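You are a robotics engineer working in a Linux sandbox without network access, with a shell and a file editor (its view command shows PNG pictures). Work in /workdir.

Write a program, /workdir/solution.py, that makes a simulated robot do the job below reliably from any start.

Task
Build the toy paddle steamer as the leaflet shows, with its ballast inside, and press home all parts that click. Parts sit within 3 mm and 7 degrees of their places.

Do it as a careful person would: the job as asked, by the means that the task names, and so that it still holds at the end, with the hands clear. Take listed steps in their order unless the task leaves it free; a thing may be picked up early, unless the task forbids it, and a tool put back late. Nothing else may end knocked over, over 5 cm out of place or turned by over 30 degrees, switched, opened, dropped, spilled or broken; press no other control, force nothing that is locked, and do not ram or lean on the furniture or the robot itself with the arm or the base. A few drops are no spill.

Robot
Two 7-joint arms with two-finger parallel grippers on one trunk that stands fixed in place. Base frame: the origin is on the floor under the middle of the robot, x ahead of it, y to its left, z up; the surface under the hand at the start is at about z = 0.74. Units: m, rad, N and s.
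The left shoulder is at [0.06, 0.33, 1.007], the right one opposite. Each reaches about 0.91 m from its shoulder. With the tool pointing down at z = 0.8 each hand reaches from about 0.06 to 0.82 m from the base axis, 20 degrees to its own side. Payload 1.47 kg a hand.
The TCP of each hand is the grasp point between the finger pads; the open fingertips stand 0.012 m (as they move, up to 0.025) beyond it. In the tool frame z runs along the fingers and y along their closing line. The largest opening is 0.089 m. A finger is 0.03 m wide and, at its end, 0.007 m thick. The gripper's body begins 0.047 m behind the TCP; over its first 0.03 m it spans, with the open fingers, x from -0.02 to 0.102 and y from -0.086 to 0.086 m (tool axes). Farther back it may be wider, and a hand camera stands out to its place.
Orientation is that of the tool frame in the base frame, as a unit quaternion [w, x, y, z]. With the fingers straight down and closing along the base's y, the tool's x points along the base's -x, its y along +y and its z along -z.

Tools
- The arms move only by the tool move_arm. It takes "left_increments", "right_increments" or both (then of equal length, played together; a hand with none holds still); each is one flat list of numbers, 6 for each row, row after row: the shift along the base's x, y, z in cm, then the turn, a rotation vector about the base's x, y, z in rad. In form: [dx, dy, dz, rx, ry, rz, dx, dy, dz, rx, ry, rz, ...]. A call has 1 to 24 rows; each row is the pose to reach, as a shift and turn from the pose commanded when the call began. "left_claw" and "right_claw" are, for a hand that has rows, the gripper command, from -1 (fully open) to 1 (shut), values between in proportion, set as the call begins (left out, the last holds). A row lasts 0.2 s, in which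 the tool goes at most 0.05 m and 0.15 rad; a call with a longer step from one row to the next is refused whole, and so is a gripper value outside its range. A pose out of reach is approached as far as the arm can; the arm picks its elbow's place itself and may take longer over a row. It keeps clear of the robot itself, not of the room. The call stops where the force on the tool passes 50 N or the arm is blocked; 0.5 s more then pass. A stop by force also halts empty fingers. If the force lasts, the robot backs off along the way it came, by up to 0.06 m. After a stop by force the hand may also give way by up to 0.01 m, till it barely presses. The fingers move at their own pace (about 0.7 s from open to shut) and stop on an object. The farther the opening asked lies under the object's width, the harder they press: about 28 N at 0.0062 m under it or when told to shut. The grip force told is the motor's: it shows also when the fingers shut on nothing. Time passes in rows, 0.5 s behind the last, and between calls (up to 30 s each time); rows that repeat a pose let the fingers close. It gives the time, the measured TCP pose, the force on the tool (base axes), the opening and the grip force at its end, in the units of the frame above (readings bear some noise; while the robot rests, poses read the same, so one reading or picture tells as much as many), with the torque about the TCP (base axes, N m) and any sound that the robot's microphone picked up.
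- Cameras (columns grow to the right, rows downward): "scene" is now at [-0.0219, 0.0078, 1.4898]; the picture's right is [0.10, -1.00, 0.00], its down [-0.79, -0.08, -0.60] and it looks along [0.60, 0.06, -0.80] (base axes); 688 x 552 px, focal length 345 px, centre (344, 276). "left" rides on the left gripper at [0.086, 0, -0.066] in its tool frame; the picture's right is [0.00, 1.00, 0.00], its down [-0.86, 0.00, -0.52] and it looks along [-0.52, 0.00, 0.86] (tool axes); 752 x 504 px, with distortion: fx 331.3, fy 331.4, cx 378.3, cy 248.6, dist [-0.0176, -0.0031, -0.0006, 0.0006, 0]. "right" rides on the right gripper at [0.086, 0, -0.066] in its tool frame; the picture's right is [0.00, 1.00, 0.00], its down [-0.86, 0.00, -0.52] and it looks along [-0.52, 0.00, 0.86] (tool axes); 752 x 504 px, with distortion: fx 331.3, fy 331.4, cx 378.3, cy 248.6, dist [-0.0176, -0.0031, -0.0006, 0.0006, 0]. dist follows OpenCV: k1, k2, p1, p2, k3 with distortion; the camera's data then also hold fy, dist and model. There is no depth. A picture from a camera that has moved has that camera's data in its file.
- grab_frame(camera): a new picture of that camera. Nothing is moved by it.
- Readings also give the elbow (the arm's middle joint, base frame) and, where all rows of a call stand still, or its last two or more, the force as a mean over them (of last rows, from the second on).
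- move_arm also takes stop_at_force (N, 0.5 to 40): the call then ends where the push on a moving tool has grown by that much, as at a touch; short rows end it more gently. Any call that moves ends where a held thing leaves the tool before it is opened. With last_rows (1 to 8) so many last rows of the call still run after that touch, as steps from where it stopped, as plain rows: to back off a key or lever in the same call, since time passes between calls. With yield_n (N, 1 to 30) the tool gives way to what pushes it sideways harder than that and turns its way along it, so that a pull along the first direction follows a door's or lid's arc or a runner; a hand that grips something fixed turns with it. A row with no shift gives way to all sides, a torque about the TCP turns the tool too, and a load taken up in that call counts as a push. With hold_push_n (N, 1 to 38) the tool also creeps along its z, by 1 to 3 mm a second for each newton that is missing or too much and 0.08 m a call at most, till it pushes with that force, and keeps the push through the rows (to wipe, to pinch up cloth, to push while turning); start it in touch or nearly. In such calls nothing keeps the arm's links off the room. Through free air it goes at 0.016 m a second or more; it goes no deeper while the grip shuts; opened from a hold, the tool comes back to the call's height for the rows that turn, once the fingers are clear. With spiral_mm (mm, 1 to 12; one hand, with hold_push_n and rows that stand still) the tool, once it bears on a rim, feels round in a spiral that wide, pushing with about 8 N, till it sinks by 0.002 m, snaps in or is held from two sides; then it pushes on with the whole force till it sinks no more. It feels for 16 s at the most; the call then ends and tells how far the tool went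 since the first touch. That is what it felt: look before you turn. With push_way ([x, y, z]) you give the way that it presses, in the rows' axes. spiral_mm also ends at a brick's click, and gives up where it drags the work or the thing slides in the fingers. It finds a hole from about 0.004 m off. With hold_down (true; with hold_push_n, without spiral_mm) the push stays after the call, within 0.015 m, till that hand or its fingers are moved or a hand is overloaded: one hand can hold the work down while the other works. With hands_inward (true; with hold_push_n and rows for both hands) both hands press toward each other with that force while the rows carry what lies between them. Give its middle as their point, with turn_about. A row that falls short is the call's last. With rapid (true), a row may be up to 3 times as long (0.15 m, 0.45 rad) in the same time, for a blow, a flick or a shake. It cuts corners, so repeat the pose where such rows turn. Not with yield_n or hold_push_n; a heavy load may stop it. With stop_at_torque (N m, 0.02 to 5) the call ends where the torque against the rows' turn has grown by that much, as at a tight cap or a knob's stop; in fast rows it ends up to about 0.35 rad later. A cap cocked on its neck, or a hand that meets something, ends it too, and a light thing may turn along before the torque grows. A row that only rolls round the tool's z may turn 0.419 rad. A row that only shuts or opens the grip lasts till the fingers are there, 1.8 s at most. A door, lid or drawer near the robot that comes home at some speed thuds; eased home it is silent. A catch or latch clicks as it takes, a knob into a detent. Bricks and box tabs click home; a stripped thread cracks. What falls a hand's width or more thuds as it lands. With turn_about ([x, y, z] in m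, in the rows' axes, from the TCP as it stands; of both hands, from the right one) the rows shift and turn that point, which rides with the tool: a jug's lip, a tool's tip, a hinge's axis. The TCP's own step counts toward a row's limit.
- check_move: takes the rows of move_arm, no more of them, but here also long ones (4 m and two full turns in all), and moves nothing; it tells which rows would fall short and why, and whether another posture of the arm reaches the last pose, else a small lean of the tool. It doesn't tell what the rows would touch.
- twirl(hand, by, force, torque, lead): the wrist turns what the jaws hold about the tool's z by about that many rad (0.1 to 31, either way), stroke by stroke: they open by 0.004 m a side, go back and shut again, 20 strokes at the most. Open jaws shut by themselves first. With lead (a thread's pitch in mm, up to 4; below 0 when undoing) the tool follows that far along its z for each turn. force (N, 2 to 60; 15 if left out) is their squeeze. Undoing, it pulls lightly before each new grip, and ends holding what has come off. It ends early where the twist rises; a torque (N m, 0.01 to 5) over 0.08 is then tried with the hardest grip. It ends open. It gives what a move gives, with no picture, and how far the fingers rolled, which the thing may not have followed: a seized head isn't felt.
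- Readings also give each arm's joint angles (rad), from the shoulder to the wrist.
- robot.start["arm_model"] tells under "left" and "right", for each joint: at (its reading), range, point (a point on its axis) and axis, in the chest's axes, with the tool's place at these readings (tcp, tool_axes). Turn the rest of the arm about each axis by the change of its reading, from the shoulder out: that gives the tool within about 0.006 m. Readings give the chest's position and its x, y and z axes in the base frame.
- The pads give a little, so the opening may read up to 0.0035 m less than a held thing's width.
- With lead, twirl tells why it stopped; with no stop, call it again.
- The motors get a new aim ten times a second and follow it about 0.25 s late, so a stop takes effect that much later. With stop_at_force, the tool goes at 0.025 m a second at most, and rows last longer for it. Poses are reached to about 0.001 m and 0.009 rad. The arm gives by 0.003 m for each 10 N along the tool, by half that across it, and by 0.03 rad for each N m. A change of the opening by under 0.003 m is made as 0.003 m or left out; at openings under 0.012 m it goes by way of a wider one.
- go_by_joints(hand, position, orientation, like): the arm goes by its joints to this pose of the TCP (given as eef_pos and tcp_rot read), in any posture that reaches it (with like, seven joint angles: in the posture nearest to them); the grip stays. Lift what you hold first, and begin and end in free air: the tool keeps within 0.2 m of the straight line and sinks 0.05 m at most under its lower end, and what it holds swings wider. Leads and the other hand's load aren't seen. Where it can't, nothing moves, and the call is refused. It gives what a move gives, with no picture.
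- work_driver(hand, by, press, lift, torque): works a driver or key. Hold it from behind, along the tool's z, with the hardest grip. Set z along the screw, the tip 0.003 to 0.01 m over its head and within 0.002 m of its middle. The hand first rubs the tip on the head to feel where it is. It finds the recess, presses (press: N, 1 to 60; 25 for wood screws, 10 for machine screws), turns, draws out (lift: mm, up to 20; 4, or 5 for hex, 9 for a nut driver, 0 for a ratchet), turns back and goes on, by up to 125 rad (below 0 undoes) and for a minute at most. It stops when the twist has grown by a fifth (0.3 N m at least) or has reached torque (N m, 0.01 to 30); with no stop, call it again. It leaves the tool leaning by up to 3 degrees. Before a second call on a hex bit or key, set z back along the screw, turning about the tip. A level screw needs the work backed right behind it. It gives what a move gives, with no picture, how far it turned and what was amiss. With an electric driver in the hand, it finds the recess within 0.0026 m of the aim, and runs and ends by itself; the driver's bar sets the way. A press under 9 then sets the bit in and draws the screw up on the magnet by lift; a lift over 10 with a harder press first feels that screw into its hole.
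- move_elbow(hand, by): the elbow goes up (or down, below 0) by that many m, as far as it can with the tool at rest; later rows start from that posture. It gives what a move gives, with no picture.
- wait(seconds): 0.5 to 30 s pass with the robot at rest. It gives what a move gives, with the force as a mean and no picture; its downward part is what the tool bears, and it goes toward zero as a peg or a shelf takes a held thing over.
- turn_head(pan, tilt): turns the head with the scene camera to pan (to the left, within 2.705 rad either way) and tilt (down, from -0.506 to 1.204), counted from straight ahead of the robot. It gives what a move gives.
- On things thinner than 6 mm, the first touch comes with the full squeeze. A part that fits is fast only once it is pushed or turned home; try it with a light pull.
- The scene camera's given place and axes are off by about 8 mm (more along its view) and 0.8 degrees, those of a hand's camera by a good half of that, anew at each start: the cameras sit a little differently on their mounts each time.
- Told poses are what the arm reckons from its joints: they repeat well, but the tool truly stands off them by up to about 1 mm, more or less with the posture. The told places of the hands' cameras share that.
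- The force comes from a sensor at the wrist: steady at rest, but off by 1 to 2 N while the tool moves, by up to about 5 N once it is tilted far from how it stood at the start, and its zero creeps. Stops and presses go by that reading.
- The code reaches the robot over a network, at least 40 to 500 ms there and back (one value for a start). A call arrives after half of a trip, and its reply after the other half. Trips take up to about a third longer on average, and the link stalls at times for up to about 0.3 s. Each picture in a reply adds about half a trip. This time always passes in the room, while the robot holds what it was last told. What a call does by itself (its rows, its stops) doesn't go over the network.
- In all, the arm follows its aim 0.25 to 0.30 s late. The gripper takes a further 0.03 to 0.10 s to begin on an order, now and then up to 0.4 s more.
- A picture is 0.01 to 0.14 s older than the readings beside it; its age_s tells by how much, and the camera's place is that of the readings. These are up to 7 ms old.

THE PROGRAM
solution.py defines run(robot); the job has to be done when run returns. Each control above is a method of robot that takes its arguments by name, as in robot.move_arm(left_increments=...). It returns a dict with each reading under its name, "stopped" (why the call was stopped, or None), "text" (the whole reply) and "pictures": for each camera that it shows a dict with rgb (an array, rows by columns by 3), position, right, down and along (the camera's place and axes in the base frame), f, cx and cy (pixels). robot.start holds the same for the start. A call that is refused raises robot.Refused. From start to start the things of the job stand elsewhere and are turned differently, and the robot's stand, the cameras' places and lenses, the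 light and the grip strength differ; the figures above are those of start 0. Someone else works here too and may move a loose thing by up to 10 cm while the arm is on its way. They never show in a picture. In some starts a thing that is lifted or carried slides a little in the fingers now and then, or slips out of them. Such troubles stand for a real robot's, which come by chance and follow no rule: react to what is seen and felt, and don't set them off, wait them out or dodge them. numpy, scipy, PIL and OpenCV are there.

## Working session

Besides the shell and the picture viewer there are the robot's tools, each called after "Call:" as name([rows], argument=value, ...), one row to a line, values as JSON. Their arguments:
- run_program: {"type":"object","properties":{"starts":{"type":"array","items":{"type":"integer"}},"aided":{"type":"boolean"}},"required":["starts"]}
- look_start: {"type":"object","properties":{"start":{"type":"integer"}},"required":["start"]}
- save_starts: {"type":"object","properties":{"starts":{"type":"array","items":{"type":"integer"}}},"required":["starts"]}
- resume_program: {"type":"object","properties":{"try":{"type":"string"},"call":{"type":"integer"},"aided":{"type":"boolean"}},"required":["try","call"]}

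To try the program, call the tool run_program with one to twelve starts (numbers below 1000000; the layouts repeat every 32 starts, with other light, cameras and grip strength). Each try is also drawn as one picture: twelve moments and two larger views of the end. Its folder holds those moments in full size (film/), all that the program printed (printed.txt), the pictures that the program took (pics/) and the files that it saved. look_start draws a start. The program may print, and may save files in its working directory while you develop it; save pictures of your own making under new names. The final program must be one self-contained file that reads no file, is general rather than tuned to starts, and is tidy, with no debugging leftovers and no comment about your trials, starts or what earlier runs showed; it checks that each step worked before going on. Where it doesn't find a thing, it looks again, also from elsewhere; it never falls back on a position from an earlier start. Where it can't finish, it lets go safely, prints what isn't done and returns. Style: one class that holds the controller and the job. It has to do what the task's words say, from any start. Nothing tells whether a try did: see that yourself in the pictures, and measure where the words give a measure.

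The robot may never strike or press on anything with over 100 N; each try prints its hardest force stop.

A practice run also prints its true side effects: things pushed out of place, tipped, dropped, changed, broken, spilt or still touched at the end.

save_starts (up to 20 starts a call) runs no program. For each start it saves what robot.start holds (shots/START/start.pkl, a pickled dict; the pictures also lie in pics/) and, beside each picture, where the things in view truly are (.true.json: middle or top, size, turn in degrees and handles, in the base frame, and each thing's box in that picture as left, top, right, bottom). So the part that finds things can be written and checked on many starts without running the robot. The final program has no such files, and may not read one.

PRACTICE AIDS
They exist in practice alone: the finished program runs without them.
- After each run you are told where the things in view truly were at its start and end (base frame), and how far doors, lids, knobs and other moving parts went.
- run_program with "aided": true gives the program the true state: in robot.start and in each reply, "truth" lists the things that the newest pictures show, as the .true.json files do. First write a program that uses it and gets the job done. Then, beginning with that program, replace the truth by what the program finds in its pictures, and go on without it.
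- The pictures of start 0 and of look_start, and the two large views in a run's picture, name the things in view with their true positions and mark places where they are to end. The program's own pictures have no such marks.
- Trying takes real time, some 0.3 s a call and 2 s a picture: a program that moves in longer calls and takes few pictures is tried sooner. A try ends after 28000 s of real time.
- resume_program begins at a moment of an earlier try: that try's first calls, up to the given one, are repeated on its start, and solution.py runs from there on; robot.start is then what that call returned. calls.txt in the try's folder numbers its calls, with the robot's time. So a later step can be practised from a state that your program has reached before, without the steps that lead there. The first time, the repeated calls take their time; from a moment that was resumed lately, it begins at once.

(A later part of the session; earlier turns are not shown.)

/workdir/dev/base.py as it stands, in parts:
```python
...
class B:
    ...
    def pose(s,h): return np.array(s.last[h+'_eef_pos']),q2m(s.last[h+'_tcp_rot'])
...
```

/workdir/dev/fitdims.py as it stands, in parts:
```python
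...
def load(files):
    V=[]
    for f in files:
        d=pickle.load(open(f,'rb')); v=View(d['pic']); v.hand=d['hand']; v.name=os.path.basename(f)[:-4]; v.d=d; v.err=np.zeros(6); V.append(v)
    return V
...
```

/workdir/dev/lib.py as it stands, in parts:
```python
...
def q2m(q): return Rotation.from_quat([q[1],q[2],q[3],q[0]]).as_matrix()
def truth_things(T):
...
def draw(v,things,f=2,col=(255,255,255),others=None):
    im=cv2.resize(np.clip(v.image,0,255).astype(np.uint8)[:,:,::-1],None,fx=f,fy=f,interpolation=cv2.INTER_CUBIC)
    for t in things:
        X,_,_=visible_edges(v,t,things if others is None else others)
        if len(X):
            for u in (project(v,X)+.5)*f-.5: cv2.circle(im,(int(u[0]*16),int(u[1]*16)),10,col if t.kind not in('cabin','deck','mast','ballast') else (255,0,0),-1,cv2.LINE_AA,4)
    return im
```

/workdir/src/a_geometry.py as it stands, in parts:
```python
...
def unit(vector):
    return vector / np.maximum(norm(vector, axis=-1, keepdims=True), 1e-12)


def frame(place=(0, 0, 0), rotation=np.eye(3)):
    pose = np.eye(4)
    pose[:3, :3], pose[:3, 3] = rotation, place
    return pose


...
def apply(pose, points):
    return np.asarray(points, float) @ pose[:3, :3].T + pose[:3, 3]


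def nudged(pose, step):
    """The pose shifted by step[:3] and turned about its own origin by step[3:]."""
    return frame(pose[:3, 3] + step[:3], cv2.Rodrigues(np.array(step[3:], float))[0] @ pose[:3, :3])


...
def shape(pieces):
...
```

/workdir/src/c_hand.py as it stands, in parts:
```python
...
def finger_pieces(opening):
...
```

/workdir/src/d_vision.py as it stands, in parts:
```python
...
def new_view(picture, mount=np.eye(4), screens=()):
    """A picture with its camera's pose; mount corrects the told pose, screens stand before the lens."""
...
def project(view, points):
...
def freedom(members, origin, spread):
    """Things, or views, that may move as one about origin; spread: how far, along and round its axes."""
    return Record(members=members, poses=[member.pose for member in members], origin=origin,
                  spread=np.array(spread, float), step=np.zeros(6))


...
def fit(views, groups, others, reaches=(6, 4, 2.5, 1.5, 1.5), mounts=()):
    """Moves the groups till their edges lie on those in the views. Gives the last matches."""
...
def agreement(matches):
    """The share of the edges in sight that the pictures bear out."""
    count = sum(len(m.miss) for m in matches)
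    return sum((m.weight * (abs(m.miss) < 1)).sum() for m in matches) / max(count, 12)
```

```bash
cd /workdir && cat src/d_vision.py dev/lib.py dev/base.py dev/survey_ex.py
```

```text
# ---------------------------------------------------------------- cameras

def new_view(picture, mount=np.eye(4), screens=()):
    """A picture with its camera's pose; mount corrects the told pose, screens stand before the lens."""
    axes = np.array([picture["right"], picture["down"], picture["along"]]).T
    told = frame(1000 * np.array(picture["position"]), Rotation.from_matrix(axes).as_matrix())
    image = cv2.GaussianBlur(picture["rgb"].astype(np.float32), (0, 0), 0.7)
    return Record(told=told, pose=told @ mount, image=image, screens=list(screens),
                  focal=np.array([picture["f"], picture.get("fy", picture["f"])]),
                  centre=np.array([picture["cx"], picture["cy"]]), lens=np.array(picture.get("dist", np.zeros(5))))


def project(view, points):
    local = apply(inv(view.pose), points)
    x, y = (local[:, :2] / np.maximum(local[:, 2:], 1)).T
    k1, k2, p1, p2, k3 = view.lens
    square = np.minimum(x * x + y * y, 3)
    gain = 1 + square * (k1 + square * (k2 + square * k3))
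    return np.c_[x * gain + 2 * p1 * x * y + p2 * (square + 2 * x * x),
                 y * gain + p1 * (square + 2 * y * y) + 2 * p2 * x * y] * view.focal + view.centre


def on_level(view, pixels, z):
    """Where the lines of sight through these pixels meet the height z."""
    flat = (np.reshape(pixels, (-1, 1, 2)) - view.centre) / view.focal
    flat = cv2.undistortPoints(flat, np.eye(3), view.lens).reshape(-1, 2)
    rays = np.c_[flat, np.ones(len(flat))] @ view.pose[:3, :3].T
    return view.pose[:3, 3] + rays * (z - view.pose[2, 3]) / np.minimum(rays[:, 2:], -1e-3)


def pick_from(image, pixels, method=cv2.INTER_LINEAR):
    return cv2.remap(image, pixels.astype(np.float32), None, method, borderMode=cv2.BORDER_REPLICATE)


def in_sight(view, points, others):
    """Which points are in the picture and not behind one of the others."""
    pixels, eye = project(view, points), view.pose[:3, 3]
    seen = (pixels > 4).all(1) & (pixels < np.array(view.image.shape[1::-1]) - 5).all(1)
    seen &= (points - eye) @ view.pose[:3, 2] > 25
    for other in [*others, *view.screens]:
        back = inv(other.pose)
        if seen.any():
            seen[seen] = ~hidden(other.shape, apply(back, eye), apply(back, points[seen]))
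    return seen


def visible_edges(view, thing, others=()):
    points, normals, outline, clear = contour(thing.shape, apply(inv(thing.pose), view.pose[:3, 3]))
    seen = in_sight(view, apply(thing.pose, clear), [other for other in others if other is not thing])
    return apply(thing.pose, points[seen]), normals[seen] @ thing.pose[:3, :3].T, outline[seen]


def edge_pixels(view, points, normals):
    """The edges' pixels, their directions in the picture and the pixels to a millimetre."""
    pixels = project(view, points)
    step = 10 * (project(view, points + 0.1 * normals) - pixels)
    return pixels, unit(step), norm(step, axis=1)


# ---------------------------------------------------------------- fitting shapes to pictures

def match(view, thing, others, reach):
    """Looks across each of the thing's edges, reach pixels each way, for an edge in the picture."""
    points, normals, outline = visible_edges(view, thing, others)
    if len(points) < 4:
        return None
    pixels, ways, scale = edge_pixels(view, points, normals)
    steps = np.arange(-reach - 1.5, reach + 1.6, 0.5)
    line, side = pixels[:, None] + steps[:, None] * ways[:, None], ways[:, None, ::-1] * (1, -1)
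    left, middle, right = (pick_from(view.image, line + k * side, cv2.INTER_CUBIC) for k in (-1, 0, 1))
    profile = (left + middle + right) / 3
    across = norm(profile[:, 4:] - profile[:, :-4], axis=2) / 2
    strength = np.maximum(across - 0.35 * norm(left - right, axis=2)[:, 2:-2], 0)[:, 1:-1]
    peaks = (across[:, 1:-1] >= across[:, 2:]) & (across[:, 1:-1] > across[:, :-2])
    merit = peaks * np.sqrt(strength) * np.exp(-(steps[3:-3] / reach) ** 2)
    row, best = np.arange(len(points)), merit.argmax(1)
    before, peak, after = (across[row, best + k] for k in range(3))
    found = merit[row, best] > 0
    miss = found * (steps[best + 3] + 0.25 * (before - after) / np.minimum(before - 2 * peak + after, -1e-6))
    weight = found * np.clip((strength[row, best] - 2) / 7, 0, 1)
    rays = unit(points + normals * (miss / scale)[:, None] - view.pose[:3, 3])
    planes = unit(normals - rays * (normals * rays).sum(1)[:, None]) @ view.pose[:3, :3]
    return Record(view=view, thing=thing, points=apply(inv(thing.pose), points), planes=planes, scale=scale,
                  outline=outline, miss=miss, weight=weight, trust=weight / (1 + (4 * miss / reach) ** 2))


def freedom(members, origin, spread):
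    """Things, or views, that may move as one about origin; spread: how far, along and round its axes."""
    return Record(members=members, poses=[member.pose for member in members], origin=origin,
                  spread=np.array(spread, float), step=np.zeros(6))


def solve(matches, groups, mounts=()):
    """One least-squares step for groups of things and for the mounts of cameras."""
    unknowns = [*groups, *mounts]
    stiffness = np.concatenate([unknown.spread ** -2 for unknown in unknowns])
    normal, pull = np.diag(stiffness), -stiffness * np.concatenate([unknown.step for unknown in unknowns])
    for m in matches:
        points, planes = apply(m.thing.pose, m.points), m.planes @ m.view.pose[:3, :3].T
        error = ((points - m.view.pose[:3, 3]) * planes).sum(1) * m.scale
        rows = np.zeros((len(points), len(pull)))
        for i, unknown in enumerate(unknowns):
            for member, origin, sign in ((m.thing, unknown.origin, 1), (m.view, m.view.pose, -1)):
                if any(member is other for other in unknown.members):
                    lever = np.cross(points - origin[:3, 3], planes)
                    rows[:, 6 * i:6 * i + 6] = np.c_[planes @ origin[:3, :3], lever @ origin[:3, :3]] * sign
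        rows *= m.scale[:, None]
        weight = m.trust * 16 / np.sqrt(len(points))
        # Blur swells or shrinks an outline as a whole, which must not be taken for distance.
        swell, give = rows.T @ (weight * m.outline), weight @ m.outline + 16
        normal += rows.T @ (rows * weight[:, None]) - np.outer(swell, swell) / give
        pull -= rows.T @ (weight * error) - swell * ((weight * m.outline) @ error) / give
    for unknown, step in zip(unknowns, np.linalg.solve(normal, pull).reshape(-1, 6)):
        unknown.step = unknown.step + step
    for group in groups:
        motion = group.origin @ nudged(np.eye(4), group.step) @ inv(group.origin)
        for member, pose in zip(group.members, group.poses):
            member.pose = motion @ pose
    for mount in mounts:
        for view in mount.members:
            view.pose = view.told @ nudged(np.eye(4), mount.step)


def fit(views, groups, others, reaches=(6, 4, 2.5, 1.5, 1.5), mounts=()):
    """Moves the groups till their edges lie on those in the views. Gives the last matches."""
    matches = []
    for reach in reaches:
        matches = [match(view, thing, others, reach) for view in views for group in groups for thing in group.members]
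        matches = [m for m in matches if m]
        solve(matches, groups, mounts)
    return matches


def agreement(matches):
    """The share of the edges in sight that the pictures bear out."""
    count = sum(len(m.miss) for m in matches)
    return sum((m.weight * (abs(m.miss) < 1)).sum() for m in matches) / max(count, 12)
import glob,pickle,json,sys,os,time
for f in sorted(glob.glob('/workdir/src/[a-g]_*.py')): exec(compile(open(f).read(),f,'exec'))
NAMES={'toy hull':'hull','ballast block':'ballast','paddle wheel':'wheel','funnel band':'band','toy mast':'mast','life ring':'ring','main deck':'deck','long cabin':'cabin','sun deck':'sun deck','wheelhouse':'wheelhouse','wheelhouse roof':'roof','toy funnel':'funnel','toy barrel':'barrel'}
def q2m(q): return Rotation.from_quat([q[1],q[2],q[3],q[0]]).as_matrix()
def truth_things(T):
    out=[]
    for t in T:
        k=NAMES.get(t['name'])
        if not k: continue
        c=np.array(t['centre'])*1000; S=SHAPES[k]; R=spin(EZ,rad(t['yaw']))
        if k=='funnel': R=R@spin(EY,PI/2)
        if k=='barrel': R=R@spin(EY,-PI/2)
        P=shift(*c)@R@shift(*-S.middle)
        if k!='mast': P[2,3]+=740-apply(P,S.corners)[:,2].min()
        out.append(Record(kind=k,shape=S,pose=P))
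    return out
def start_truth(s):
    T={}
    for c in ['scene','left','right']:
        for t in json.load(open(f'/workdir/shots/{s}/pics/000_{c}.true.json'))['things']: T[(t['name'],tuple(t['centre']))]=t
    return truth_things(T.values())
def draw(v,things,f=2,col=(255,255,255),others=None):
    im=cv2.resize(np.clip(v.image,0,255).astype(np.uint8)[:,:,::-1],None,fx=f,fy=f,interpolation=cv2.INTER_CUBIC)
    for t in things:
        X,_,_=visible_edges(v,t,things if others is None else others)
        if len(X):
            for u in (project(v,X)+.5)*f-.5: cv2.circle(im,(int(u[0]*16),int(u[1]*16)),10,col if t.kind not in('cabin','deck','mast','ballast') else (255,0,0),-1,cv2.LINE_AA,4)
    return im
import numpy as np, cv2, pickle, json
from scipy.spatial.transform import Rotation as Rot
DOWN=np.array([[-1.,0,0],[0,1,0],[0,0,-1]])
def rz(a): return Rot.from_rotvec([0,0,a]).as_matrix()
def ry(a): return Rot.from_rotvec([0,a,0]).as_matrix()
def rx(a): return Rot.from_rotvec([a,0,0]).as_matrix()
def q2m(q): return Rot.from_quat([q[1],q[2],q[3],q[0]]).as_matrix()
def m2q(R):
    q=Rot.from_matrix(R).as_quat(); return [q[3],q[0],q[1],q[2]]
CAM=np.array([0.086,0,-0.066]); ALONG=np.array([-0.5175,0,0.8556])
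def TR(yaw,tilt=0): return rz(yaw)@ry(tilt)@DOWN
D=np.radians
class B:
    def __init__(s,robot):
        s.r=robot; s.last=robot.start; s.ang={'left':[0.,0.],'right':[0.,0.]}; s.log=[]
    def pose(s,h): return np.array(s.last[h+'_eef_pos']),q2m(s.last[h+'_tcp_rot'])
    def go(s,h,p,yaw=None,tilt=None,claw=None,step=0.045,rstep=0.14,**kw):
        p=np.array(p,float); y0,t0=s.ang[h]
        yaw=y0 if yaw is None else yaw; tilt=t0 if tilt is None else tilt
        pa,Ra=s.pose(h)
        E=Rot.from_matrix(Ra@TR(y0,t0).T).as_rotvec()
        n=int(max(1,np.ceil(np.linalg.norm(p-pa)/step),np.ceil((np.hypot(yaw-y0,tilt-t0)+np.linalg.norm(E))/rstep)))
        way=[(pa+(p-pa)*i/n,Rot.from_rotvec(E*(1-i/n)).as_matrix()@TR(y0+(yaw-y0)*i/n,t0+(tilt-t0)*i/n)) for i in range(1,n+1)]
        s.ang[h]=[yaw,tilt]
        while way:
            p0,R0=s.pose(h); rows=[]
            for q,R in way[:20]: rows+=list((q-p0)*100)+list(Rot.from_matrix(R@R0.T).as_rotvec())
            way=way[20:]
            a={h+'_increments':[float(x) for x in rows]}
            if claw is not None: a[h+'_claw']=claw
            s.last=s.r.move_arm(**a,**kw)
            if s.last['stopped']:
                print('stopped',s.last['stopped']); break
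        q,R=s.pose(h); e=np.linalg.norm(q-p); er=np.linalg.norm(Rot.from_matrix(R@TR(yaw,tilt).T).as_rotvec())
        if e>0.003 or er>0.02: print('short',h,np.round(p,3),round(e,4),round(er,3),s.last[h+'_joint angles'])
        return s.last
    def snap(s,h,name):
        r=s.r.grab_frame(camera=h)
        p=r['pictures'][h]
        pickle.dump({'pic':p,'hand':h,'read':{k:v for k,v in s.last.items() if k not in('pictures','text')},'keys':list(r.keys()),'text':r['text'],'truth':r.get('truth')},open(name+'.pkl','wb'))
        return p
    def view(s,h,P,yaw,tilt,d,name):
        R=TR(yaw,tilt); p=np.array(P)-R@(CAM+ALONG*d)
        s.go(h,p,yaw,tilt); s.snap(h,name)
def run(robot):
    b=B(robot)
    for h,sd in(('left',1),('right',-1)):
        o='right' if h=='left' else 'left'
        b.go(o,[0.25,-sd*0.52,1.03],-sd*D(60),0)
        for i,(x,y,z,yaw,tilt) in enumerate([(0.48,0.10,0.98,10,10),(0.50,0.40,0.98,40,10),(0.62,0.25,0.96,180,-10),(0.58,0.10,0.96,270,0),(0.55,0.32,0.96,100,0)]):
            b.go(h,[x,sd*y,z],sd*D(yaw),D(tilt)); b.snap(h,f'{h}{i}')
        b.go(h,[0.25,sd*0.52,1.03],sd*D(60),0)
    b.snap('scene','scene')
```

View /workdir/start0/pics/000_scene.png

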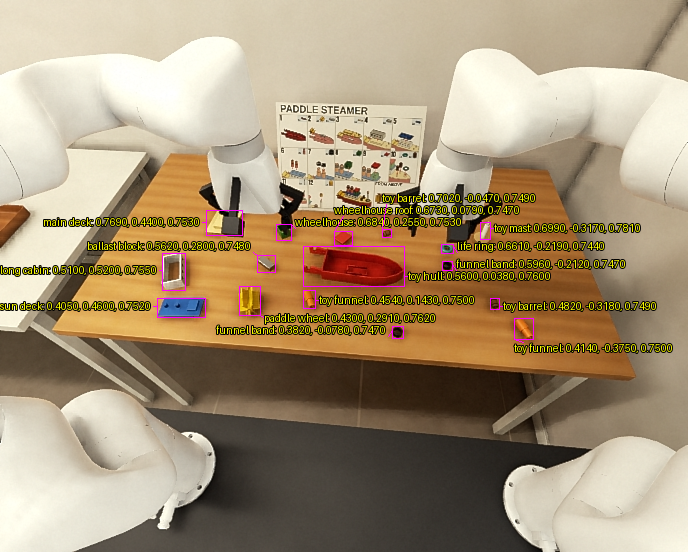

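```bash
cd /workdir && cat mont.py && ls runs runs/004_start0 runs/003* runs/002* | head -120
```

```text
import sys,pickle,cv2,numpy as np,glob,os
# mont.py out cols scale x0,y0,x1,y1 files...
out,cols,sc,box=sys.argv[1],int(sys.argv[2]),float(sys.argv[3]),[int(x) for x in sys.argv[4].split(',')]
ims=[]
for f in sys.argv[5:]:
    im=pickle.load(open(f,'rb'))['pic']['rgb'][:,:,::-1] if f.endswith('pkl') else cv2.imread(f)
    im=im[box[1]:box[3],box[0]:box[2]][::-1,::-1]
    im=cv2.resize(im,None,fx=sc,fy=sc,interpolation=cv2.INTER_CUBIC if sc>=1 else cv2.INTER_AREA)
    cv2.putText(im,os.path.basename(f)[:-4],(4,14),0,0.5,(255,255,255),1)
    ims.append(im)
while len(ims)%cols: ims.append(ims[0]*0)
cv2.imwrite(out,np.vstack([np.hstack(ims[i:i+cols]) for i in range(0,len(ims),cols)]))
runs:
002_start1
003_start0
004_start0
005_start0
006_start1
006_start12
006_start14
006_start15
006_start2
006_start3
006_start5
006_start7
006_start8
006_start9

runs/002_start1:
pics

runs/003_start0:
all.pkl
calls.txt
film
film.png
l_0.075_-0.13.pkl
l_0.075_0.13.pkl
l_0.075_0.pkl
l_0.15_-0.13.pkl
l_0.15_0.13.pkl
l_0.15_0.pkl
l_0.235_-0.13.pkl
l_0.235_0.13.pkl
l_0.235_0.pkl
pics
printed.txt
solution.py

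runs/004_start0:
ballast_145_0_0.125.pkl
ballast_55_0_0.125.pkl
band_-90_0_0.12.pkl
band_0_-20_0.12.pkl
band_0_31_0.14.pkl
barrel_-175_0_0.12.pkl
barrel_-265_-20_0.12.pkl
barrel_-85_-20_0.12.pkl
bow_-5_31_0.155.pkl
bow_85_0_0.135.pkl
cabin_111_-15_0.125.pkl
cabin_201_0_0.13.pkl
cabin_21_-10_0.125.pkl
cabin_21_31_0.15.pkl
calls.txt
cap_0_0_0.135.pkl
cap_90_-15_0.125.pkl
deck_10_0_0.16.pkl
deck_86_-20_0.16.pkl
deck_86_0_0.18.pkl
deckaft_10_-20_0.125.pkl
deckaft_86_25_0.14.pkl
film
film.png
funnel_116_0_0.13.pkl
funnel_206_-10_0.13.pkl
funnel_26_0_0.13.pkl
funnelb_-157_0_0.12.pkl
funnelb_-247_-20_0.12.pkl
funnelb_-67_-20_0.12.pkl
house_0_25_0.145.pkl
house_125_-10_0.125.pkl
house_35_-10_0.125.pkl
hull_-5_-15_0.2.pkl
hull_-5_31_0.19.pkl
hull_175_-15_0.2.pkl
hull_265_0_0.22.pkl
hull_85_0_0.2.pkl
mast_-90_-25_0.15.pkl
mast_-90_0_0.16.pkl
mast_0_-25_0.15.pkl
mid_-5_0_0.135.pkl
mid_-5_31_0.155.pkl
pics
printed.txt
ring_0_-20_0.12.pkl
ring_0_25_0.14.pkl
roof_0_0_0.135.pkl
roof_53_-10_0.135.pkl
solution.py
stern_-5_-25_0.125.pkl
stern_-5_31_0.14.pkl
stern_175_-20_0.125.pkl
stern_265_-20_0.125.pkl
stern_85_0_0.125.pkl
sun_15_-22_0.125.pkl
sun_15_31_0.145.pkl
sun_185_-15_0.125.pkl
sun_95_0_0.125.pkl
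wheel_107_0_0.13.pkl
wheel_17_-20_0.13.pkl
wheel_17_31_0.15.pkl
wheel_197_-15_0.13.pkl
```

```bash
cd /workdir && python mont.py /tmp/m.png 3 0.8 0,0,752,504 runs/006_start1/left[0-4].pkl runs/006_start1/right[0-3].pkl
```

```text
(no output)
```

View /tmp/m.png

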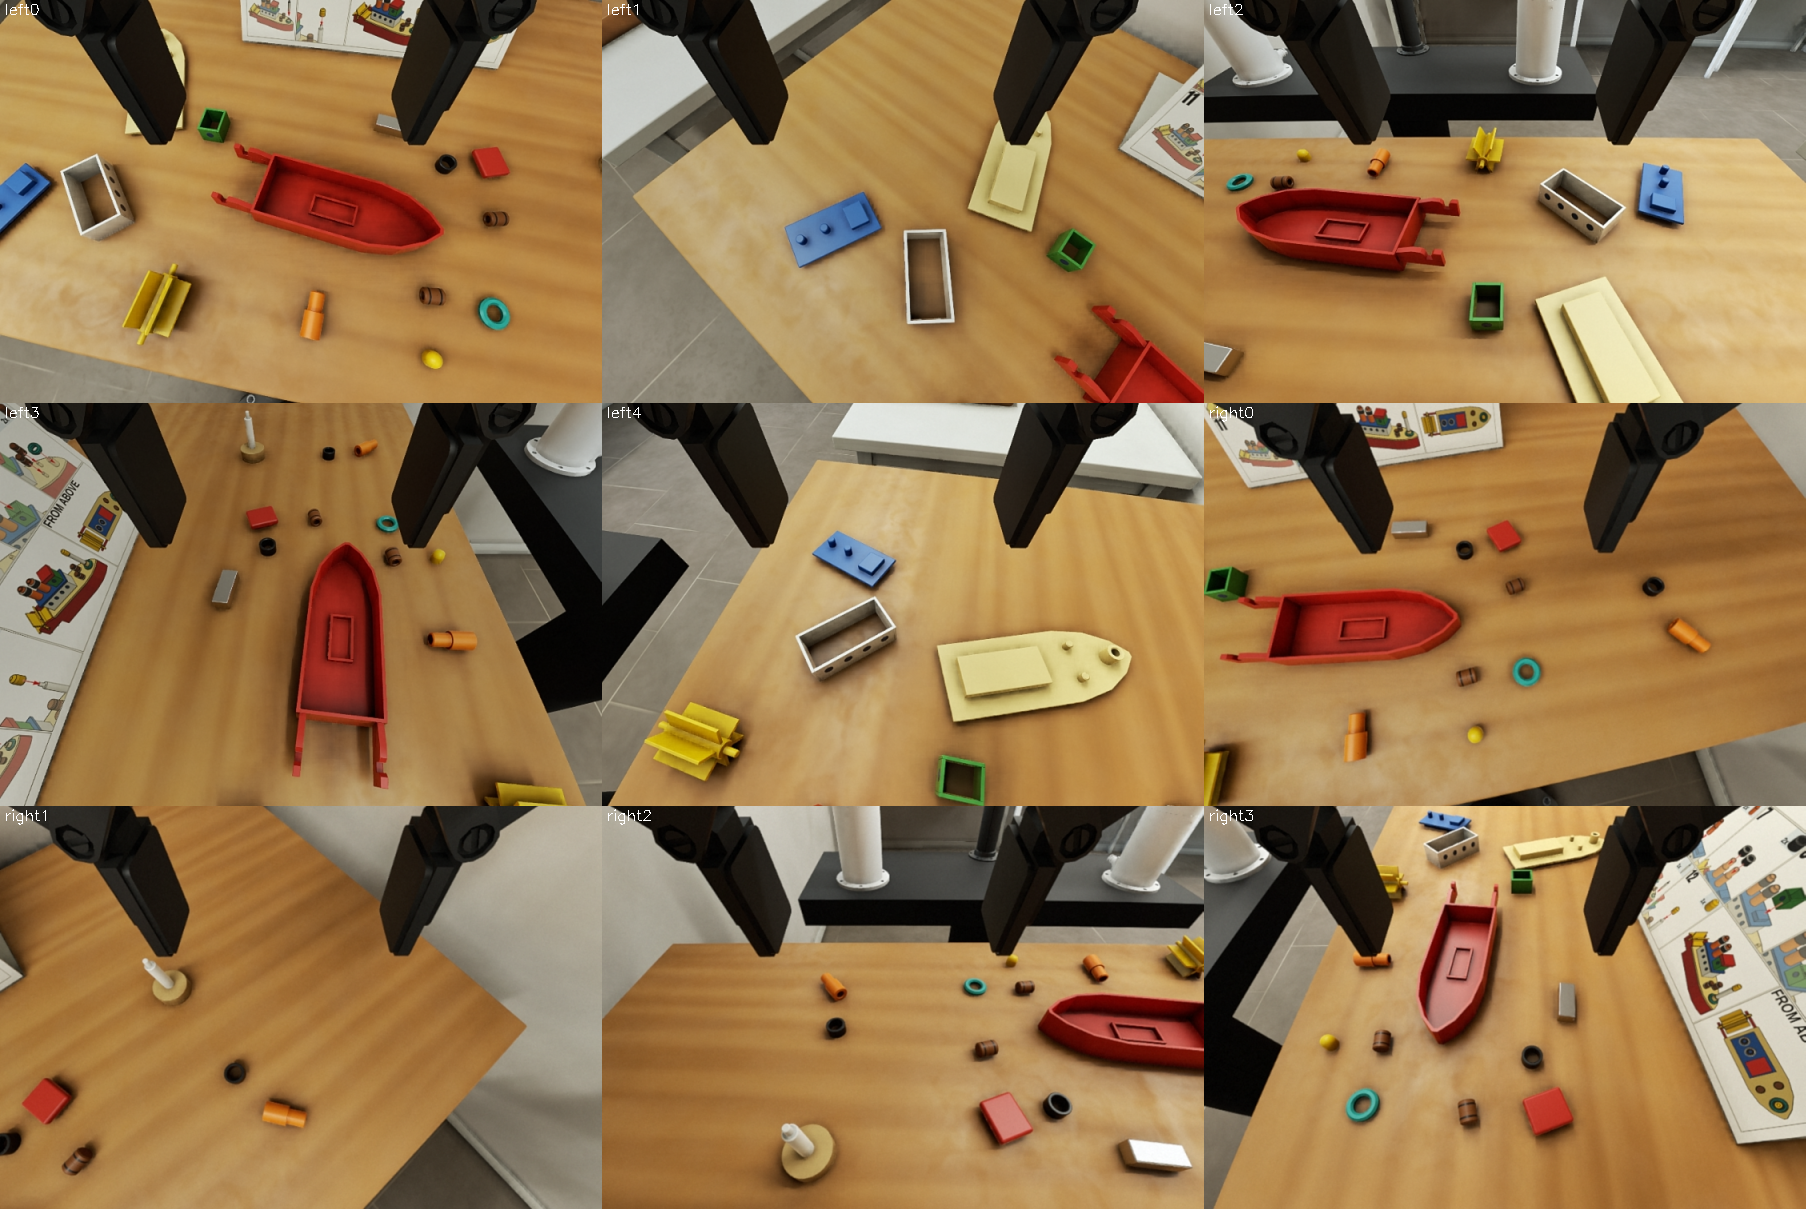

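```bash
cd /workdir && cat > dev/t_fit.py <<'EOF'
exec(open('/workdir/dev/lib.py').read())
def load_survey(s):
    V=[];T={}
    for f in sorted(glob.glob(f'/workdir/runs/006_start{s}/[lr]*[0-9].pkl')):
        d=pickle.load(open(f,'rb')); h=d['hand']; r=d['read']
        tool=frame(1000*np.array(r[h+'_eef_pos']),q2m(r[h+'_tcp_rot']))
        v=new_view(d['pic'],screens=[Record(shape=shape(finger_pieces(1000*r[h+'_opening'])),pose=tool)]); v.hand=h; v.name=os.path.basename(f)[:-4]; v.tool=tool
        V.append(v)
        for t in d['truth'] or []: T[(t['name'],tuple(t['centre']))]=t
    return V,truth_things(T.values()),T
if __name__=='__main__':
  for s in map(int,sys.argv[1:]):
    V,TH,T=load_survey(s); t0=time.time()
    P0=[t.pose.copy() for t in TH]
    G=[freedom([t],frame(apply(t.pose,t.shape.middle)),(10,10,.05,1e-4,1e-4,.2)) for t in TH]
    M=[freedom([v for v in V if v.hand==h],None,(5,5,5,.01,.01,.01)) for h in('left','right')]
    ms=fit(V,G,TH,(12,9,6,4,2.5,1.5,1.5),M)
    print(s,round(time.time()-t0,1),[np.r_[m.step[:3],m.step[3:]*1000].round(1) for m in M])
    print('  '+'; '.join(f"{t.kind} {agreement([m for m in ms if m.thing is t]):.2f} {g.step[0]:.1f},{g.step[1]:.1f},{np.degrees(g.step[5]):.1f}" for t,g in zip(TH,G)))
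    pickle.dump(([(t.kind,t.pose) for t in TH],[m.step for m in M]),open(f'dev/fit{s}.pkl','wb'))
    cv2.imwrite('/tmp/o.png',draw(V[0],TH))
EOF
python dev/t_fit.py 2 3 5 7 8 9 12 14 15 1
```

```text
2 2.0 [array([ 3. ,  1.9, -9.9,  9.8, -2. , -4.8]), array([-0.7, -0.4,  4.4,  5.7, -3.5,  5.2])]
  hull 0.83 -0.3,0.8,0.1; ballast 0.70 -0.9,0.3,-0.1; wheel 0.66 -0.3,0.5,0.3; band 0.81 -0.5,0.2,-0.3; band 0.77 -1.0,0.7,-0.1; mast 0.77 -1.0,0.7,0.1; ring 0.70 -0.8,0.8,-0.0; deck 0.75 -0.0,0.6,0.0; cabin 0.72 0.0,1.0,0.4; sun deck 0.66 -0.3,1.0,0.1; wheelhouse 0.85 -0.3,1.1,-0.2; roof 0.75 -1.2,0.3,-0.1; funnel 0.74 -0.5,0.6,0.0; barrel 0.84 -0.6,0.6,0.6; funnel 0.71 -0.1,0.5,0.2; barrel 0.83 -1.0,0.3,-0.0
3 1.8 [array([-1.5,  6.5,  0.9,  2.3,  4.4, -1.5]), array([-0.7, -1.6, -6.8, -3.9,  5. , -1.2])]
  hull 0.76 -0.4,-1.8,0.1; ballast 0.75 -1.7,-0.2,-0.4; wheel 0.71 0.1,-0.3,-0.5; band 0.53 -0.8,-1.5,0.2; band 0.87 -1.8,0.6,0.2; mast 0.43 -0.5,-1.9,0.1; ring 0.65 -0.7,-0.2,-0.1; deck 0.82 -0.4,-1.6,-0.0; cabin 0.84 0.7,-0.5,0.0; sun deck 0.57 0.1,0.0,0.2; wheelhouse 0.88 -1.7,0.3,-0.2; roof 0.75 -1.4,-0.1,-0.4; funnel 0.81 -1.9,0.0,0.2; barrel 0.75 0.2,-1.0,-0.1; funnel 0.79 -2.1,0.5,-0.4; barrel 0.94 -1.8,-0.1,0.5
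5 1.9 [array([ 2.7, -2.2,  1.2, -0.9, -7.2,  4.4]), array([ 2.2,  2.2, -0.9,  0.4,  2.5, -5.7])]
  hull 0.88 -0.1,-0.8,-0.2; ballast 0.77 -1.3,-0.0,-0.0; wheel 0.74 -1.1,-0.1,-0.1; band 0.85 -0.9,-1.3,0.0; band 0.81 -0.4,-1.0,0.0; mast 0.75 -0.3,-0.5,0.0; ring 0.79 -0.2,-1.2,-0.0; deck 0.73 0.3,0.5,-0.4; cabin 0.91 0.4,0.2,0.3; sun deck 0.74 -0.8,0.9,-0.5; wheelhouse 0.80 -0.5,-0.7,-0.4; roof 0.78 -0.8,-0.2,-0.4; funnel 0.78 -1.3,-0.6,0.3; barrel 0.77 -0.1,-0.6,0.2; funnel 0.86 -0.7,-0.2,-0.7; barrel 0.85 -0.5,-1.0,-0.3
7 1.9 [array([-2.3,  0.7,  2.7, -3.3, -0.3, -4.5]), array([ 2.9, -3.7, -2.8, -5.3,  0. ,  3.3])]
  hull 0.87 0.0,0.6,-0.1; ballast 0.75 0.2,-0.0,-0.2; wheel 0.77 0.3,0.4,-0.1; band 0.74 0.3,-1.5,-0.1; band 0.73 -0.7,-1.0,0.0; mast 0.70 -0.1,-1.1,-0.0; ring 0.66 -0.2,-0.7,-0.1; deck 0.81 -0.4,0.5,0.4; cabin 0.91 -0.5,0.2,0.1; sun deck 0.71 0.2,0.5,0.3; wheelhouse 0.80 0.3,0.8,0.5; roof 0.77 -0.4,-1.1,-0.1; funnel 0.75 -0.1,-0.5,-0.6; barrel 0.71 1.0,-0.3,1.2; funnel 0.70 0.1,-0.6,0.1; barrel 0.82 0.7,-0.2,-0.4
8 1.8 [array([-0.7, -1.5, -1.1,  1.8,  3.1,  7.2]), array([-0.8,  1.8, -3.1,  8.4,  5.3, -2.7])]
  hull 0.81 1.6,0.8,0.6; ballast 0.66 1.1,1.0,0.7; wheel 0.64 0.9,-0.1,0.2; band 0.69 2.3,1.5,0.1; band 0.77 1.9,1.0,0.0; mast 0.71 2.8,1.2,-0.1; ring 0.73 1.6,1.0,0.1; deck 0.81 0.2,1.2,0.4; cabin 0.89 0.9,0.4,-0.2; sun deck 0.72 0.8,-0.4,0.2; wheelhouse 0.79 2.3,0.8,0.5; roof 0.72 1.3,0.4,-0.4; funnel 0.64 1.5,1.4,0.1; barrel 0.80 1.3,1.1,-1.2; funnel 0.70 2.2,1.1,0.1; barrel 0.72 2.1,0.6,-1.0
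9 1.8 [array([ 0.6, -2.3, -1.6, -0.4, -8. ,  5. ]), array([ 6. , -1.1, -4.7, -5.8, -3.6,  0.5])]
  hull 0.61 1.2,-0.7,-0.5; ballast 0.63 1.7,0.4,0.1; wheel 0.61 1.0,0.2,0.1; band 0.43 0.2,-0.0,-0.3; band 0.69 0.9,0.7,-0.1; mast 0.47 -0.3,-0.6,-0.0; ring 0.50 1.3,-1.5,-0.2; deck 0.65 1.6,0.1,-0.3; cabin 0.84 1.4,0.7,0.4; sun deck 0.69 2.0,0.3,0.2; wheelhouse 0.70 1.1,0.9,-0.6; roof 0.48 1.5,-0.6,-0.4; funnel 0.47 0.6,-0.7,-0.5; barrel 0.48 -0.1,0.3,-0.2; funnel 0.27 4.8,-3.8,4.9; barrel 0.51 -0.9,-0.9,8.4
12 1.8 [array([ 0.9,  3.1,  3.9,  0.4, -0.8, -1.1]), array([ 5.7,  2.7,  1.3, -7.4,  2.9,  1.3])]
  hull 0.81 0.8,0.1,-0.2; ballast 0.72 -0.1,0.3,-0.1; wheel 0.69 -0.6,0.7,0.0; band 0.52 0.4,-1.7,0.0; band 0.63 -0.2,-0.6,0.1; mast 0.69 -1.3,0.8,0.1; ring 0.53 0.8,-2.7,0.0; deck 0.74 0.3,1.7,-0.2; cabin 0.90 0.4,0.9,-0.2; sun deck 0.75 -0.1,1.0,0.0; wheelhouse 0.80 1.1,-0.7,0.5; roof 0.59 0.2,-0.6,1.0; funnel 0.66 0.1,-1.4,-0.7; barrel 0.46 0.7,-3.6,-2.8; funnel 0.59 0.1,-1.1,-0.4; barrel 0.67 -0.2,-0.1,2.3
14 1.8 [array([-1.3, -0.1, -1.1, -4.2, -3.8, -4.3]), array([-2. ,  2. , -5.9, -5.9, -2.6, -5.3])]
  hull 0.84 -0.9,0.3,0.3; ballast 0.65 -0.9,-0.1,0.6; wheel 0.69 -1.6,0.6,0.0; band 0.73 -1.0,-1.1,-0.2; band 0.70 -0.4,-0.5,-0.2; mast 0.68 -0.6,-0.6,0.2; ring 0.62 -1.4,-0.4,0.1; deck 0.64 -1.7,0.5,-0.1; cabin 0.70 -0.7,0.6,-0.1; sun deck 0.72 -1.5,0.4,0.3; wheelhouse 0.69 -0.9,-0.3,-0.1; roof 0.70 -0.9,-0.3,0.2; funnel 0.69 -0.8,1.0,-0.0; barrel 0.73 -1.0,-0.1,1.5; funnel 0.62 -1.2,1.2,0.4; barrel 0.72 -0.6,-0.8,1.1
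15 1.4 [array([-1.7, -1.7,  2.5,  8.4, -1. ,  2. ]), array([-1.4, -0.9, -6.2,  2.3, -6.6,  0.6])]
  hull 0.86 0.0,0.6,0.2; ballast 0.70 0.4,0.7,0.8; wheel 0.75 0.7,0.5,-0.0; band 0.82 -0.1,0.5,-0.1; band 0.82 0.3,0.5,-0.0; mast 0.76 0.2,-0.2,0.0; ring 0.69 -0.7,-0.4,0.1; deck 0.86 0.0,0.1,0.0; cabin 0.81 0.3,0.6,-0.4; sun deck 0.75 -0.1,0.4,-0.2; wheelhouse 0.81 0.2,0.2,0.6; roof 0.71 0.0,-0.0,0.3; funnel 0.72 0.4,0.4,-0.3; barrel 0.88 0.2,0.3,1.0; funnel 0.77 -0.3,0.2,-0.2; barrel 0.51 -1.7,0.3,14.5
1 1.9 [array([-3.9, -1.8,  3.1, -7.4, -1.8, -0. ]), array([-6.3, -0.8, -6.2, -1.2, -2.6,  7.1])]
  hull 0.83 0.5,0.7,0.0; ballast 0.63 1.0,0.4,-0.5; wheel 0.74 0.2,0.3,-0.3; band 0.73 -0.3,-0.1,0.0; band 0.64 0.8,0.2,0.1; mast 0.73 -1.1,-0.3,0.0; ring 0.73 0.2,0.1,-0.1; deck 0.89 0.5,0.4,-0.1; cabin 0.91 0.7,0.5,-0.1; sun deck 0.72 0.6,0.5,-0.2; wheelhouse 0.82 0.9,1.0,0.3; roof 0.64 0.9,-0.2,0.8; funnel 0.75 -0.3,0.3,0.5; barrel 0.62 0.1,-0.5,-0.8; funnel 0.72 0.5,0.1,0.1; barrel 0.75 0.4,0.2,-0.1
```

```bash
cd /workdir && cat > dev/t_fit2.py <<'EOF'
__name__='x'; exec(open('/workdir/dev/t_fit.py').read())
np.set_printoptions(suppress=True,linewidth=200)
for s in map(int,sys.argv[1:]):
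    V,TH,T=load_survey(s); t0=time.time()
    G=[freedom([t],frame(apply(t.pose,t.shape.middle)),(.4,.4,.05,1e-4,1e-4,.01)) for t in TH]
    M=[freedom([v],None,(8,8,8,.02,.02,.02)) for v in V]
    ms=fit(V,G,TH,(12,12,9,9,6,6,4,4,2.5,1.5,1.5),M)
    print(s)
    for v,m in zip(V,M):
        d=pickle.load(open(f'/workdir/runs/006_start{s}/{v.name}.pkl','rb'))
        print(v.name,np.r_[m.step[:3],m.step[3:]*1000].round(1),round(agreement([x for x in ms if x.view is v]),2),len([x for x in ms if x.view is v]),d['pic'].get('age_s'),np.round(d['read'][v.hand+'_joint angles'],1),v.focal,v.centre)
EOF
python dev/t_fit2.py 9 8 12
```

```text
9
left0 [ 1.2 -2.3 -2.   3.4 -8.2  4.2] 0.85 12 0.032 [ 0.7  0.1 -0.2  1.8  0.1  1.3 -2.6] [331.3 331.4] [378.3 248.6]
left1 [ 0.5 -2.3 -2.3  3.2 -6.5  4.1] 0.87 5 0.032 [ 0.3  0.  -0.5  1.9  0.1  1.3 -2.7] [331.3 331.4] [378.3 248.6]
left2 [ 1.8 -2.5 -0.7 -4.3 -9.5  3.8] 0.89 7 0.037 [ 0.5  0.5 -0.5  1.4  0.3  1.5 -0. ] [331.3 331.4] [378.3 248.6]
left3 [  0.1  -2.3  -1.1  -0.7 -10.7   2. ] 0.83 12 0.04 [ 1.   0.4 -0.8  1.6  0.3  1.2  1.8] [331.3 331.4] [378.3 248.6]
left4 [ 0.9 -0.9 -2.3  3.8 -3.5  6.1] 0.89 4 0.033 [ 0.5  0.1 -0.5  2.   0.1  1.1 -1.4] [331.3 331.4] [378.3 248.6]
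right0 [  1.5   0.6 -10.4  -0.5  11.9  -0.6] 0.85 13 0.016 [ 1.5  0.4 -1.3  1.8  0.4  1.4 -2.8] [331.3 331.4] [378.3 248.6]
right1 [  5.9   8.2 -10.5  22.   -2.4  -3. ] 0.61 9 0.041 [ 1.1  0.2 -1.4  1.9  0.3  1.4 -2.8] [331.3 331.4] [378.3 248.6]
right2 [  2.8   1.1 -10.4   0.7  11.4  -1.1] 0.83 8 0.019 [ 0.9  0.9 -1.4  1.3  0.9  1.7 -0.3] [331.3 331.4] [378.3 248.6]
right3 [  2.3   0.3 -10.8  -1.   11.8  -1.7] 0.78 10 0.029 [ 1.4  1.1 -1.7  1.5  1.1  1.7  1.4] [331.3 331.4] [378.3 248.6]
right4 [ 12.   -0.3 -10.8  -4.4 -22.2  -6.5] 0.59 6 0.019 [ 1.3  0.5 -1.5  1.9  0.6  1.2 -1.8] [331.3 331.4] [378.3 248.6]
8
left0 [-0.3 -2.2 -2.1  2.4  2.4 10.4] 0.76 13 0.04 [ 0.7  0.1 -0.2  1.8  0.1  1.3 -2.6] [331.3 331.4] [378.3 248.6]
left1 [ 0.2 -0.8 -2.   5.   1.4 10.6] 0.83 6 0.037 [ 0.3  0.  -0.5  1.9  0.1  1.3 -2.7] [331.3 331.4] [378.3 248.6]
left2 [ 0.8 -1.7 -1.2 -2.3 -1.1  8.4] 0.77 8 0.023 [ 0.5  0.5 -0.5  1.4  0.3  1.5 -0. ] [331.3 331.4] [378.3 248.6]
left3 [-1.2 -0.9 -1.2  3.  -0.1  9.1] 0.72 11 0.043 [ 1.   0.4 -0.8  1.6  0.3  1.2  1.8] [331.3 331.4] [378.3 248.6]
left4 [ 0.7 -2.2 -1.9 -0.5  1.2 10.9] 0.84 4 0.046 [ 0.6  0.1 -0.6  2.   0.1  1.1 -1.4] [331.3 331.4] [378.3 248.6]
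right0 [-1.3  0.  -3.8  6.7  1.7 -2.9] 0.81 12 0.022 [-1.7 -0.3  2.   1.8  0.3  1.4 -2.7] [331.3 331.4] [378.3 248.6]
right1 [-1.6 -0.4 -5.   4.   1.6 -1.8] 0.79 7 0.048 [-2.  -0.2  1.8  1.9  0.2  1.3 -2.8] [331.3 331.4] [378.3 248.6]
right2 [-1.5  0.9 -2.2  0.4  8.9  0.9] 0.83 9 0.024 [-2.2 -0.9  1.8  1.3  0.8  1.7 -0.3] [331.3 331.4] [378.3 248.6]
right3 [-0.4  0.4 -4.   7.3  8.9  0.7] 0.85 11 0.034 [-1.8 -1.1  1.5  1.6  1.1  1.6  1.4] [331.3 331.4] [378.3 248.6]
right4 [-2.   1.2 -3.5  0.7  2.1 -2.4] 0.79 5 0.034 [-1.8 -0.4  1.7  2.   0.5  1.2 -1.7] [331.3 331.4] [378.3 248.6]
12
left0 [ 0.1  2.7  4.8 -0.3  0.4 -0.7] 0.82 13 0.115 [ 0.4  0.1  0.   1.8  0.1  1.3 -2.5] [331.3 331.4] [378.3 248.6]
left1 [-0.5  2.8  4.9  0.5 -0.8  0.8] 0.88 6 0.098 [ 0.1  0.  -0.3  1.9  0.1  1.3 -2.7] [331.3 331.4] [378.3 248.6]
left2 [ 1.2  1.6  4.5 -4.2 -0.9  1.6] 0.85 7 0.111 [ 0.3  0.5 -0.3  1.4  0.1  1.5  0.1] [331.3 331.4] [378.3 248.6]
left3 [ 0.1  2.3  5.2 -1.2  2.6 -1.6] 0.82 13 0.102 [ 0.8  0.4 -0.4  1.6  0.2  1.2  1.9] [331.3 331.4] [378.3 248.6]
left4 [-0.1  2.3  5.1 -0.3  2.   1.6] 0.78 5 0.112 [ 0.3  0.1 -0.3  2.   0.   1.1 -1.4] [331.3 331.4] [378.3 248.6]
right0 [ 7.6  3.9  2.4 -4.2  1.9  3.7] 0.8 13 0.096 [ 1.6  0.3 -1.3  1.8  0.4  1.4 -2.8] [331.3 331.4] [378.3 248.6]
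right1 [ 8.   3.2  2.5 -4.7 -1.3  2.5] 0.76 8 0.121 [ 1.6 -0.2 -1.7  1.9 -0.1  1.3 -2.5] [331.3 331.4] [378.3 248.6]
right2 [ 6.6  2.5  1.8 -8.   1.6  3.1] 0.86 8 0.098 [ 2.7 -0.6 -2.3  1.4 -0.4  1.5  0.4] [331.3 331.4] [378.3 248.6]
right3 [ 6.1  3.9  2.2 -5.7  3.9  5. ] 0.81 11 0.113 [ 2.8 -0.5 -2.2  1.6 -0.4  1.2  2.3] [331.3 331.4] [378.3 248.6]
right4 [  9.1   6.    2.1  13.6 -14.   -1.7] 0.44 5 0.106 [ 1.9 -0.8 -1.5  1.9 -0.8  1.4 -0.8] [331.3 331.4] [378.3 248.6]
```

```bash
cd /workdir && python - <<'EOF'
import re
s=open('src/d_vision.py').read()
s=s.replace('''    return Record(told=told, pose=told @ mount, image=image, screens=list(screens),
                  focal=np.array([picture["f"], picture.get("fy", picture["f"])]),
                  centre=np.array([picture["cx"], picture["cy"]]), lens=np.array(picture.get("dist", np.zeros(5))))
''','''    optics = np.array([picture["f"], picture.get("fy", picture["f"]), picture["cx"], picture["cy"],
                       *picture.get("dist", np.zeros(5))])
    view = Record(told=told, optics=optics, image=image, screens=list(screens))
    correct(view, errors)
    return view


def correct(view, errors):
    """errors: the camera's shift and turn on its mount, then those of its focal length, centre and k1."""
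    view.pose = view.told @ nudged(np.eye(4), errors[:6])
    view.focal, view.centre = view.optics[:2] * (1 + errors[6]), view.optics[2:4] + errors[7:9]
    view.lens = view.optics[4:] + np.r_[errors[9], 0, 0, 0, 0]
''').replace('def new_view(picture, mount=np.eye(4), screens=()):','def new_view(picture, errors=np.zeros(10), screens=()):').replace("pose; mount corrects the told pose, screens stand","pose and optics; screens are things that stand")
a=s.index('    rays = unit(points + normals * (miss'); b=s.index('def fit(')
s=s[:a]+'''    return Record(view=view, thing=thing, points=apply(inv(thing.pose), points), outline=outline, ways=ways,
                  normals=normals @ view.pose[:3, :3] * scale[:, None], pixels=pixels + miss[:, None] * ways,
                  miss=miss, weight=weight, trust=weight / (1 + (4 * miss / reach) ** 2))


def freedom(members, origin, spread):
    """Things that may move as one about origin; spread: how far, along and round its axes.
    With no origin, the members are views that share their camera's errors."""
    return Record(members=members, poses=[member.pose for member in members], origin=origin,
                  spread=np.array(spread, float), step=np.zeros(len(spread)))


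def slopes(m, points, unknown):
    """How a match's errors change with the unknown's step."""
    normals = m.normals @ m.view.pose[:3, :3].T
    origin = m.view.pose if unknown.origin is None else unknown.origin
    rows = np.c_[normals @ origin[:3, :3], np.cross(points - origin[:3, 3], normals) @ origin[:3, :3]]
    if unknown.origin is None:
        out = m.pixels - m.view.centre
        zoom = (out * m.ways).sum(1)
        return np.c_[-rows, zoom, m.ways, zoom * ((out / m.view.focal) ** 2).sum(1)]
    return rows


def solve(matches, unknowns):
    """One least-squares step for all the unknowns."""
    ends = np.cumsum([len(unknown.step) for unknown in unknowns])
    stiffness = np.concatenate([unknown.spread ** -2 for unknown in unknowns])
    normal, pull = np.diag(stiffness), -stiffness * np.concatenate([unknown.step for unknown in unknowns])
    for m in matches:
        points = apply(m.thing.pose, m.points)
        error = ((project(m.view, points) - m.pixels) * m.ways).sum(1)
        rows = np.zeros((len(points), len(pull)))
        for end, unknown in zip(ends, unknowns):
            if any(member is m.thing or member is m.view for member in unknown.members):
                rows[:, end - len(unknown.step):end] = slopes(m, points, unknown)
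        weight = m.trust * 16 / np.sqrt(len(points))
        # Blur swells or shrinks an outline as a whole, which must not be taken for distance.
        swell, give = rows.T @ (weight * m.outline), weight @ m.outline + 16
        normal += rows.T @ (rows * weight[:, None]) - np.outer(swell, swell) / give
        pull -= rows.T @ (weight * error) - swell * ((weight * m.outline) @ error) / give
    for unknown, step in zip(unknowns, np.split(np.linalg.solve(normal, pull), ends[:-1])):
        unknown.step = unknown.step + step
        for member, pose in zip(unknown.members, unknown.poses):
            if unknown.origin is None:
                correct(member, unknown.step)
            else:
                member.pose = unknown.origin @ nudged(np.eye(4), unknown.step) @ inv(unknown.origin) @ pose


'''+s[b:]
s=s.replace("solve(matches, groups, mounts)\n    return matches","solve(matches, [*groups, *mounts])\n    return matches")
open('src/d_vision.py','w').write(s)
EOF
cat > dev/t_fit2.py <<'EOF'
__name__='x'; exec(open('/workdir/dev/t_fit.py').read())
np.set_printoptions(suppress=True,linewidth=200)
for s in map(int,sys.argv[1:]):
    V,TH,T=load_survey(s); t0=time.time()
    G=[freedom([t],frame(apply(t.pose,t.shape.middle)),(.4,.4,.05,1e-4,1e-4,.01)) for t in TH]
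    M=[freedom([v for v in V if v.hand==h],None,(6,6,6,.01,.01,.01,1e-5,1e-3,1e-3,1e-5)) for h in('left','right')]
    ms=fit(V,G,TH,(16,16,12,12,9,9,6,6,4,4,2.5,1.5,1.5),M); a0=[agreement([x for x in ms if x.view.hand==h]) for h in('left','right')]
    for m in M: m.spread[6:]=(.02,5,5,.03)
    ms=fit(V,G,TH,(6,4,4,2.5,2.5,1.5,1.5),M)
    for h,m,a in zip(('left','right'),M,a0):
        print(s,h,np.r_[m.step[:3],m.step[3:7]*1000,m.step[7:9],m.step[9]*1000].round(1),round(a,2),np.round([agreement([x for x in ms if x.view is v]) for v in m.members],2))
    pickle.dump(([(t.kind,t.pose) for t in TH],[m.step for m in M]),open(f'dev/fit{s}.pkl','wb'))
EOF
python dev/t_fit2.py 1 2 3 5 7 8 9 12 14 15
```

```text
1 left [-4.  -1.7  3.9 -7.  -2.2  0.5 -2.9 -0.2 -0.   0.2] 0.87 [0.89 0.92 0.83 0.86 0.86]
1 right [-6.  -0.4 -9.1 -3.1 -6.7  6.5  5.  -0.6  1.1 -0.8] 0.8 [0.86 0.83 0.75 0.78 0.77]
2 left [  3.1   1.5 -11.6   8.3  -2.   -4.9   5.3   0.1   0.1  -0.8] 0.78 [0.77 0.82 0.75 0.82 0.75]
2 right [-1.3 -0.9  3.3  5.3 -4.6  5.9  3.3 -1.  -0.3  0.5] 0.78 [0.78 0.78 0.81 0.77 0.86]
3 left [-1.3  5.6  0.6  6.8  3.6 -1.8  2.2  0.  -2.9  1.9] 0.79 [0.72 0.88 0.77 0.74 0.86]
3 right [ -0.3  -1.  -10.9 -12.2   5.4  -1.1  10.8   0.6   3.5  -0.4] 0.8 [0.83 0.83 0.82 0.76 0.84]
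5 left [ 2.5 -2.2  2.  -0.4 -7.4  4.2 -2.2 -0.3 -0.1 -0.1] 0.79 [0.79 0.81 0.8  0.79 0.78]
5 right [ 1.5  2.3 -3.7 -5.4  2.1 -5.5  8.8 -0.9  2.  -1. ] 0.83 [0.81 0.85 0.84 0.84 0.79]
7 left [-2.1  1.1  2.5 -5.  -0.7 -4.6  0.1 -0.   1.   0.1] 0.84 [0.8  0.86 0.86 0.84 0.89]
7 right [ 2.2 -4.3 -4.3 -6.3 -1.4  3.8  5.3 -1.3 -0.3 -1.4] 0.72 [0.67 0.72 0.77 0.73 0.68]
8 left [-1.4 -1.9 -2.9 -1.   1.7  8.2  5.9 -1.3  0.6  0.3] 0.75 [0.71 0.77 0.74 0.71 0.84]
8 right [-0.5  1.4 -4.4 10.1  9.5 -3.   2.1  1.9 -1.1  4.6] 0.77 [0.68 0.76 0.81 0.83 0.76]
9 left [ 0.8 -2.7  1.3  6.2 -7.6  6.  -8.3  0.4 -2.5  1.2] 0.82 [0.78 0.82 0.88 0.77 0.87]
9 right [  1.2  -0.1 -12.6  -2.2  11.2   1.5   6.6  -0.8  -0.4  -0.1] 0.82 [0.85 0.87 0.83 0.78 0.78]
12 left [-0.3  4.   4.9  0.6 -1.1  0.  -3.4 -1.4  0.9  0.3] 0.81 [0.82 0.83 0.84 0.81 0.77]
12 right [  6.9   2.4  -1.8 -14.4   1.3   2.7  12.   -0.1   2.   -0.7] 0.79 [0.78 0.72 0.85 0.81 0.73]
14 left [ -2.3   0.   -5.5 -11.3  -6.5  -3.8  12.7  -2.1   2.4  -0.5] 0.74 [0.68 0.81 0.78 0.75 0.69]
14 right [-1.2  1.7 -6.  -6.9 -3.2 -6.   0.2  0.6 -0.1 -0.7] 0.75 [0.75 0.77 0.79 0.73 0.86]
15 left [-2.  -2.   2.6 10.8 -1.9  1.7  0.7 -0.7 -1.1 -0.5] 0.81 [0.87 0.79 0.76 0.76 0.86]
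15 right [-2.7 -0.3 -6.6  2.8 -7.3  0.6 -0.6 -1.5  0.4  1.3] 0.81 [0.82 0.79 0.81]
```

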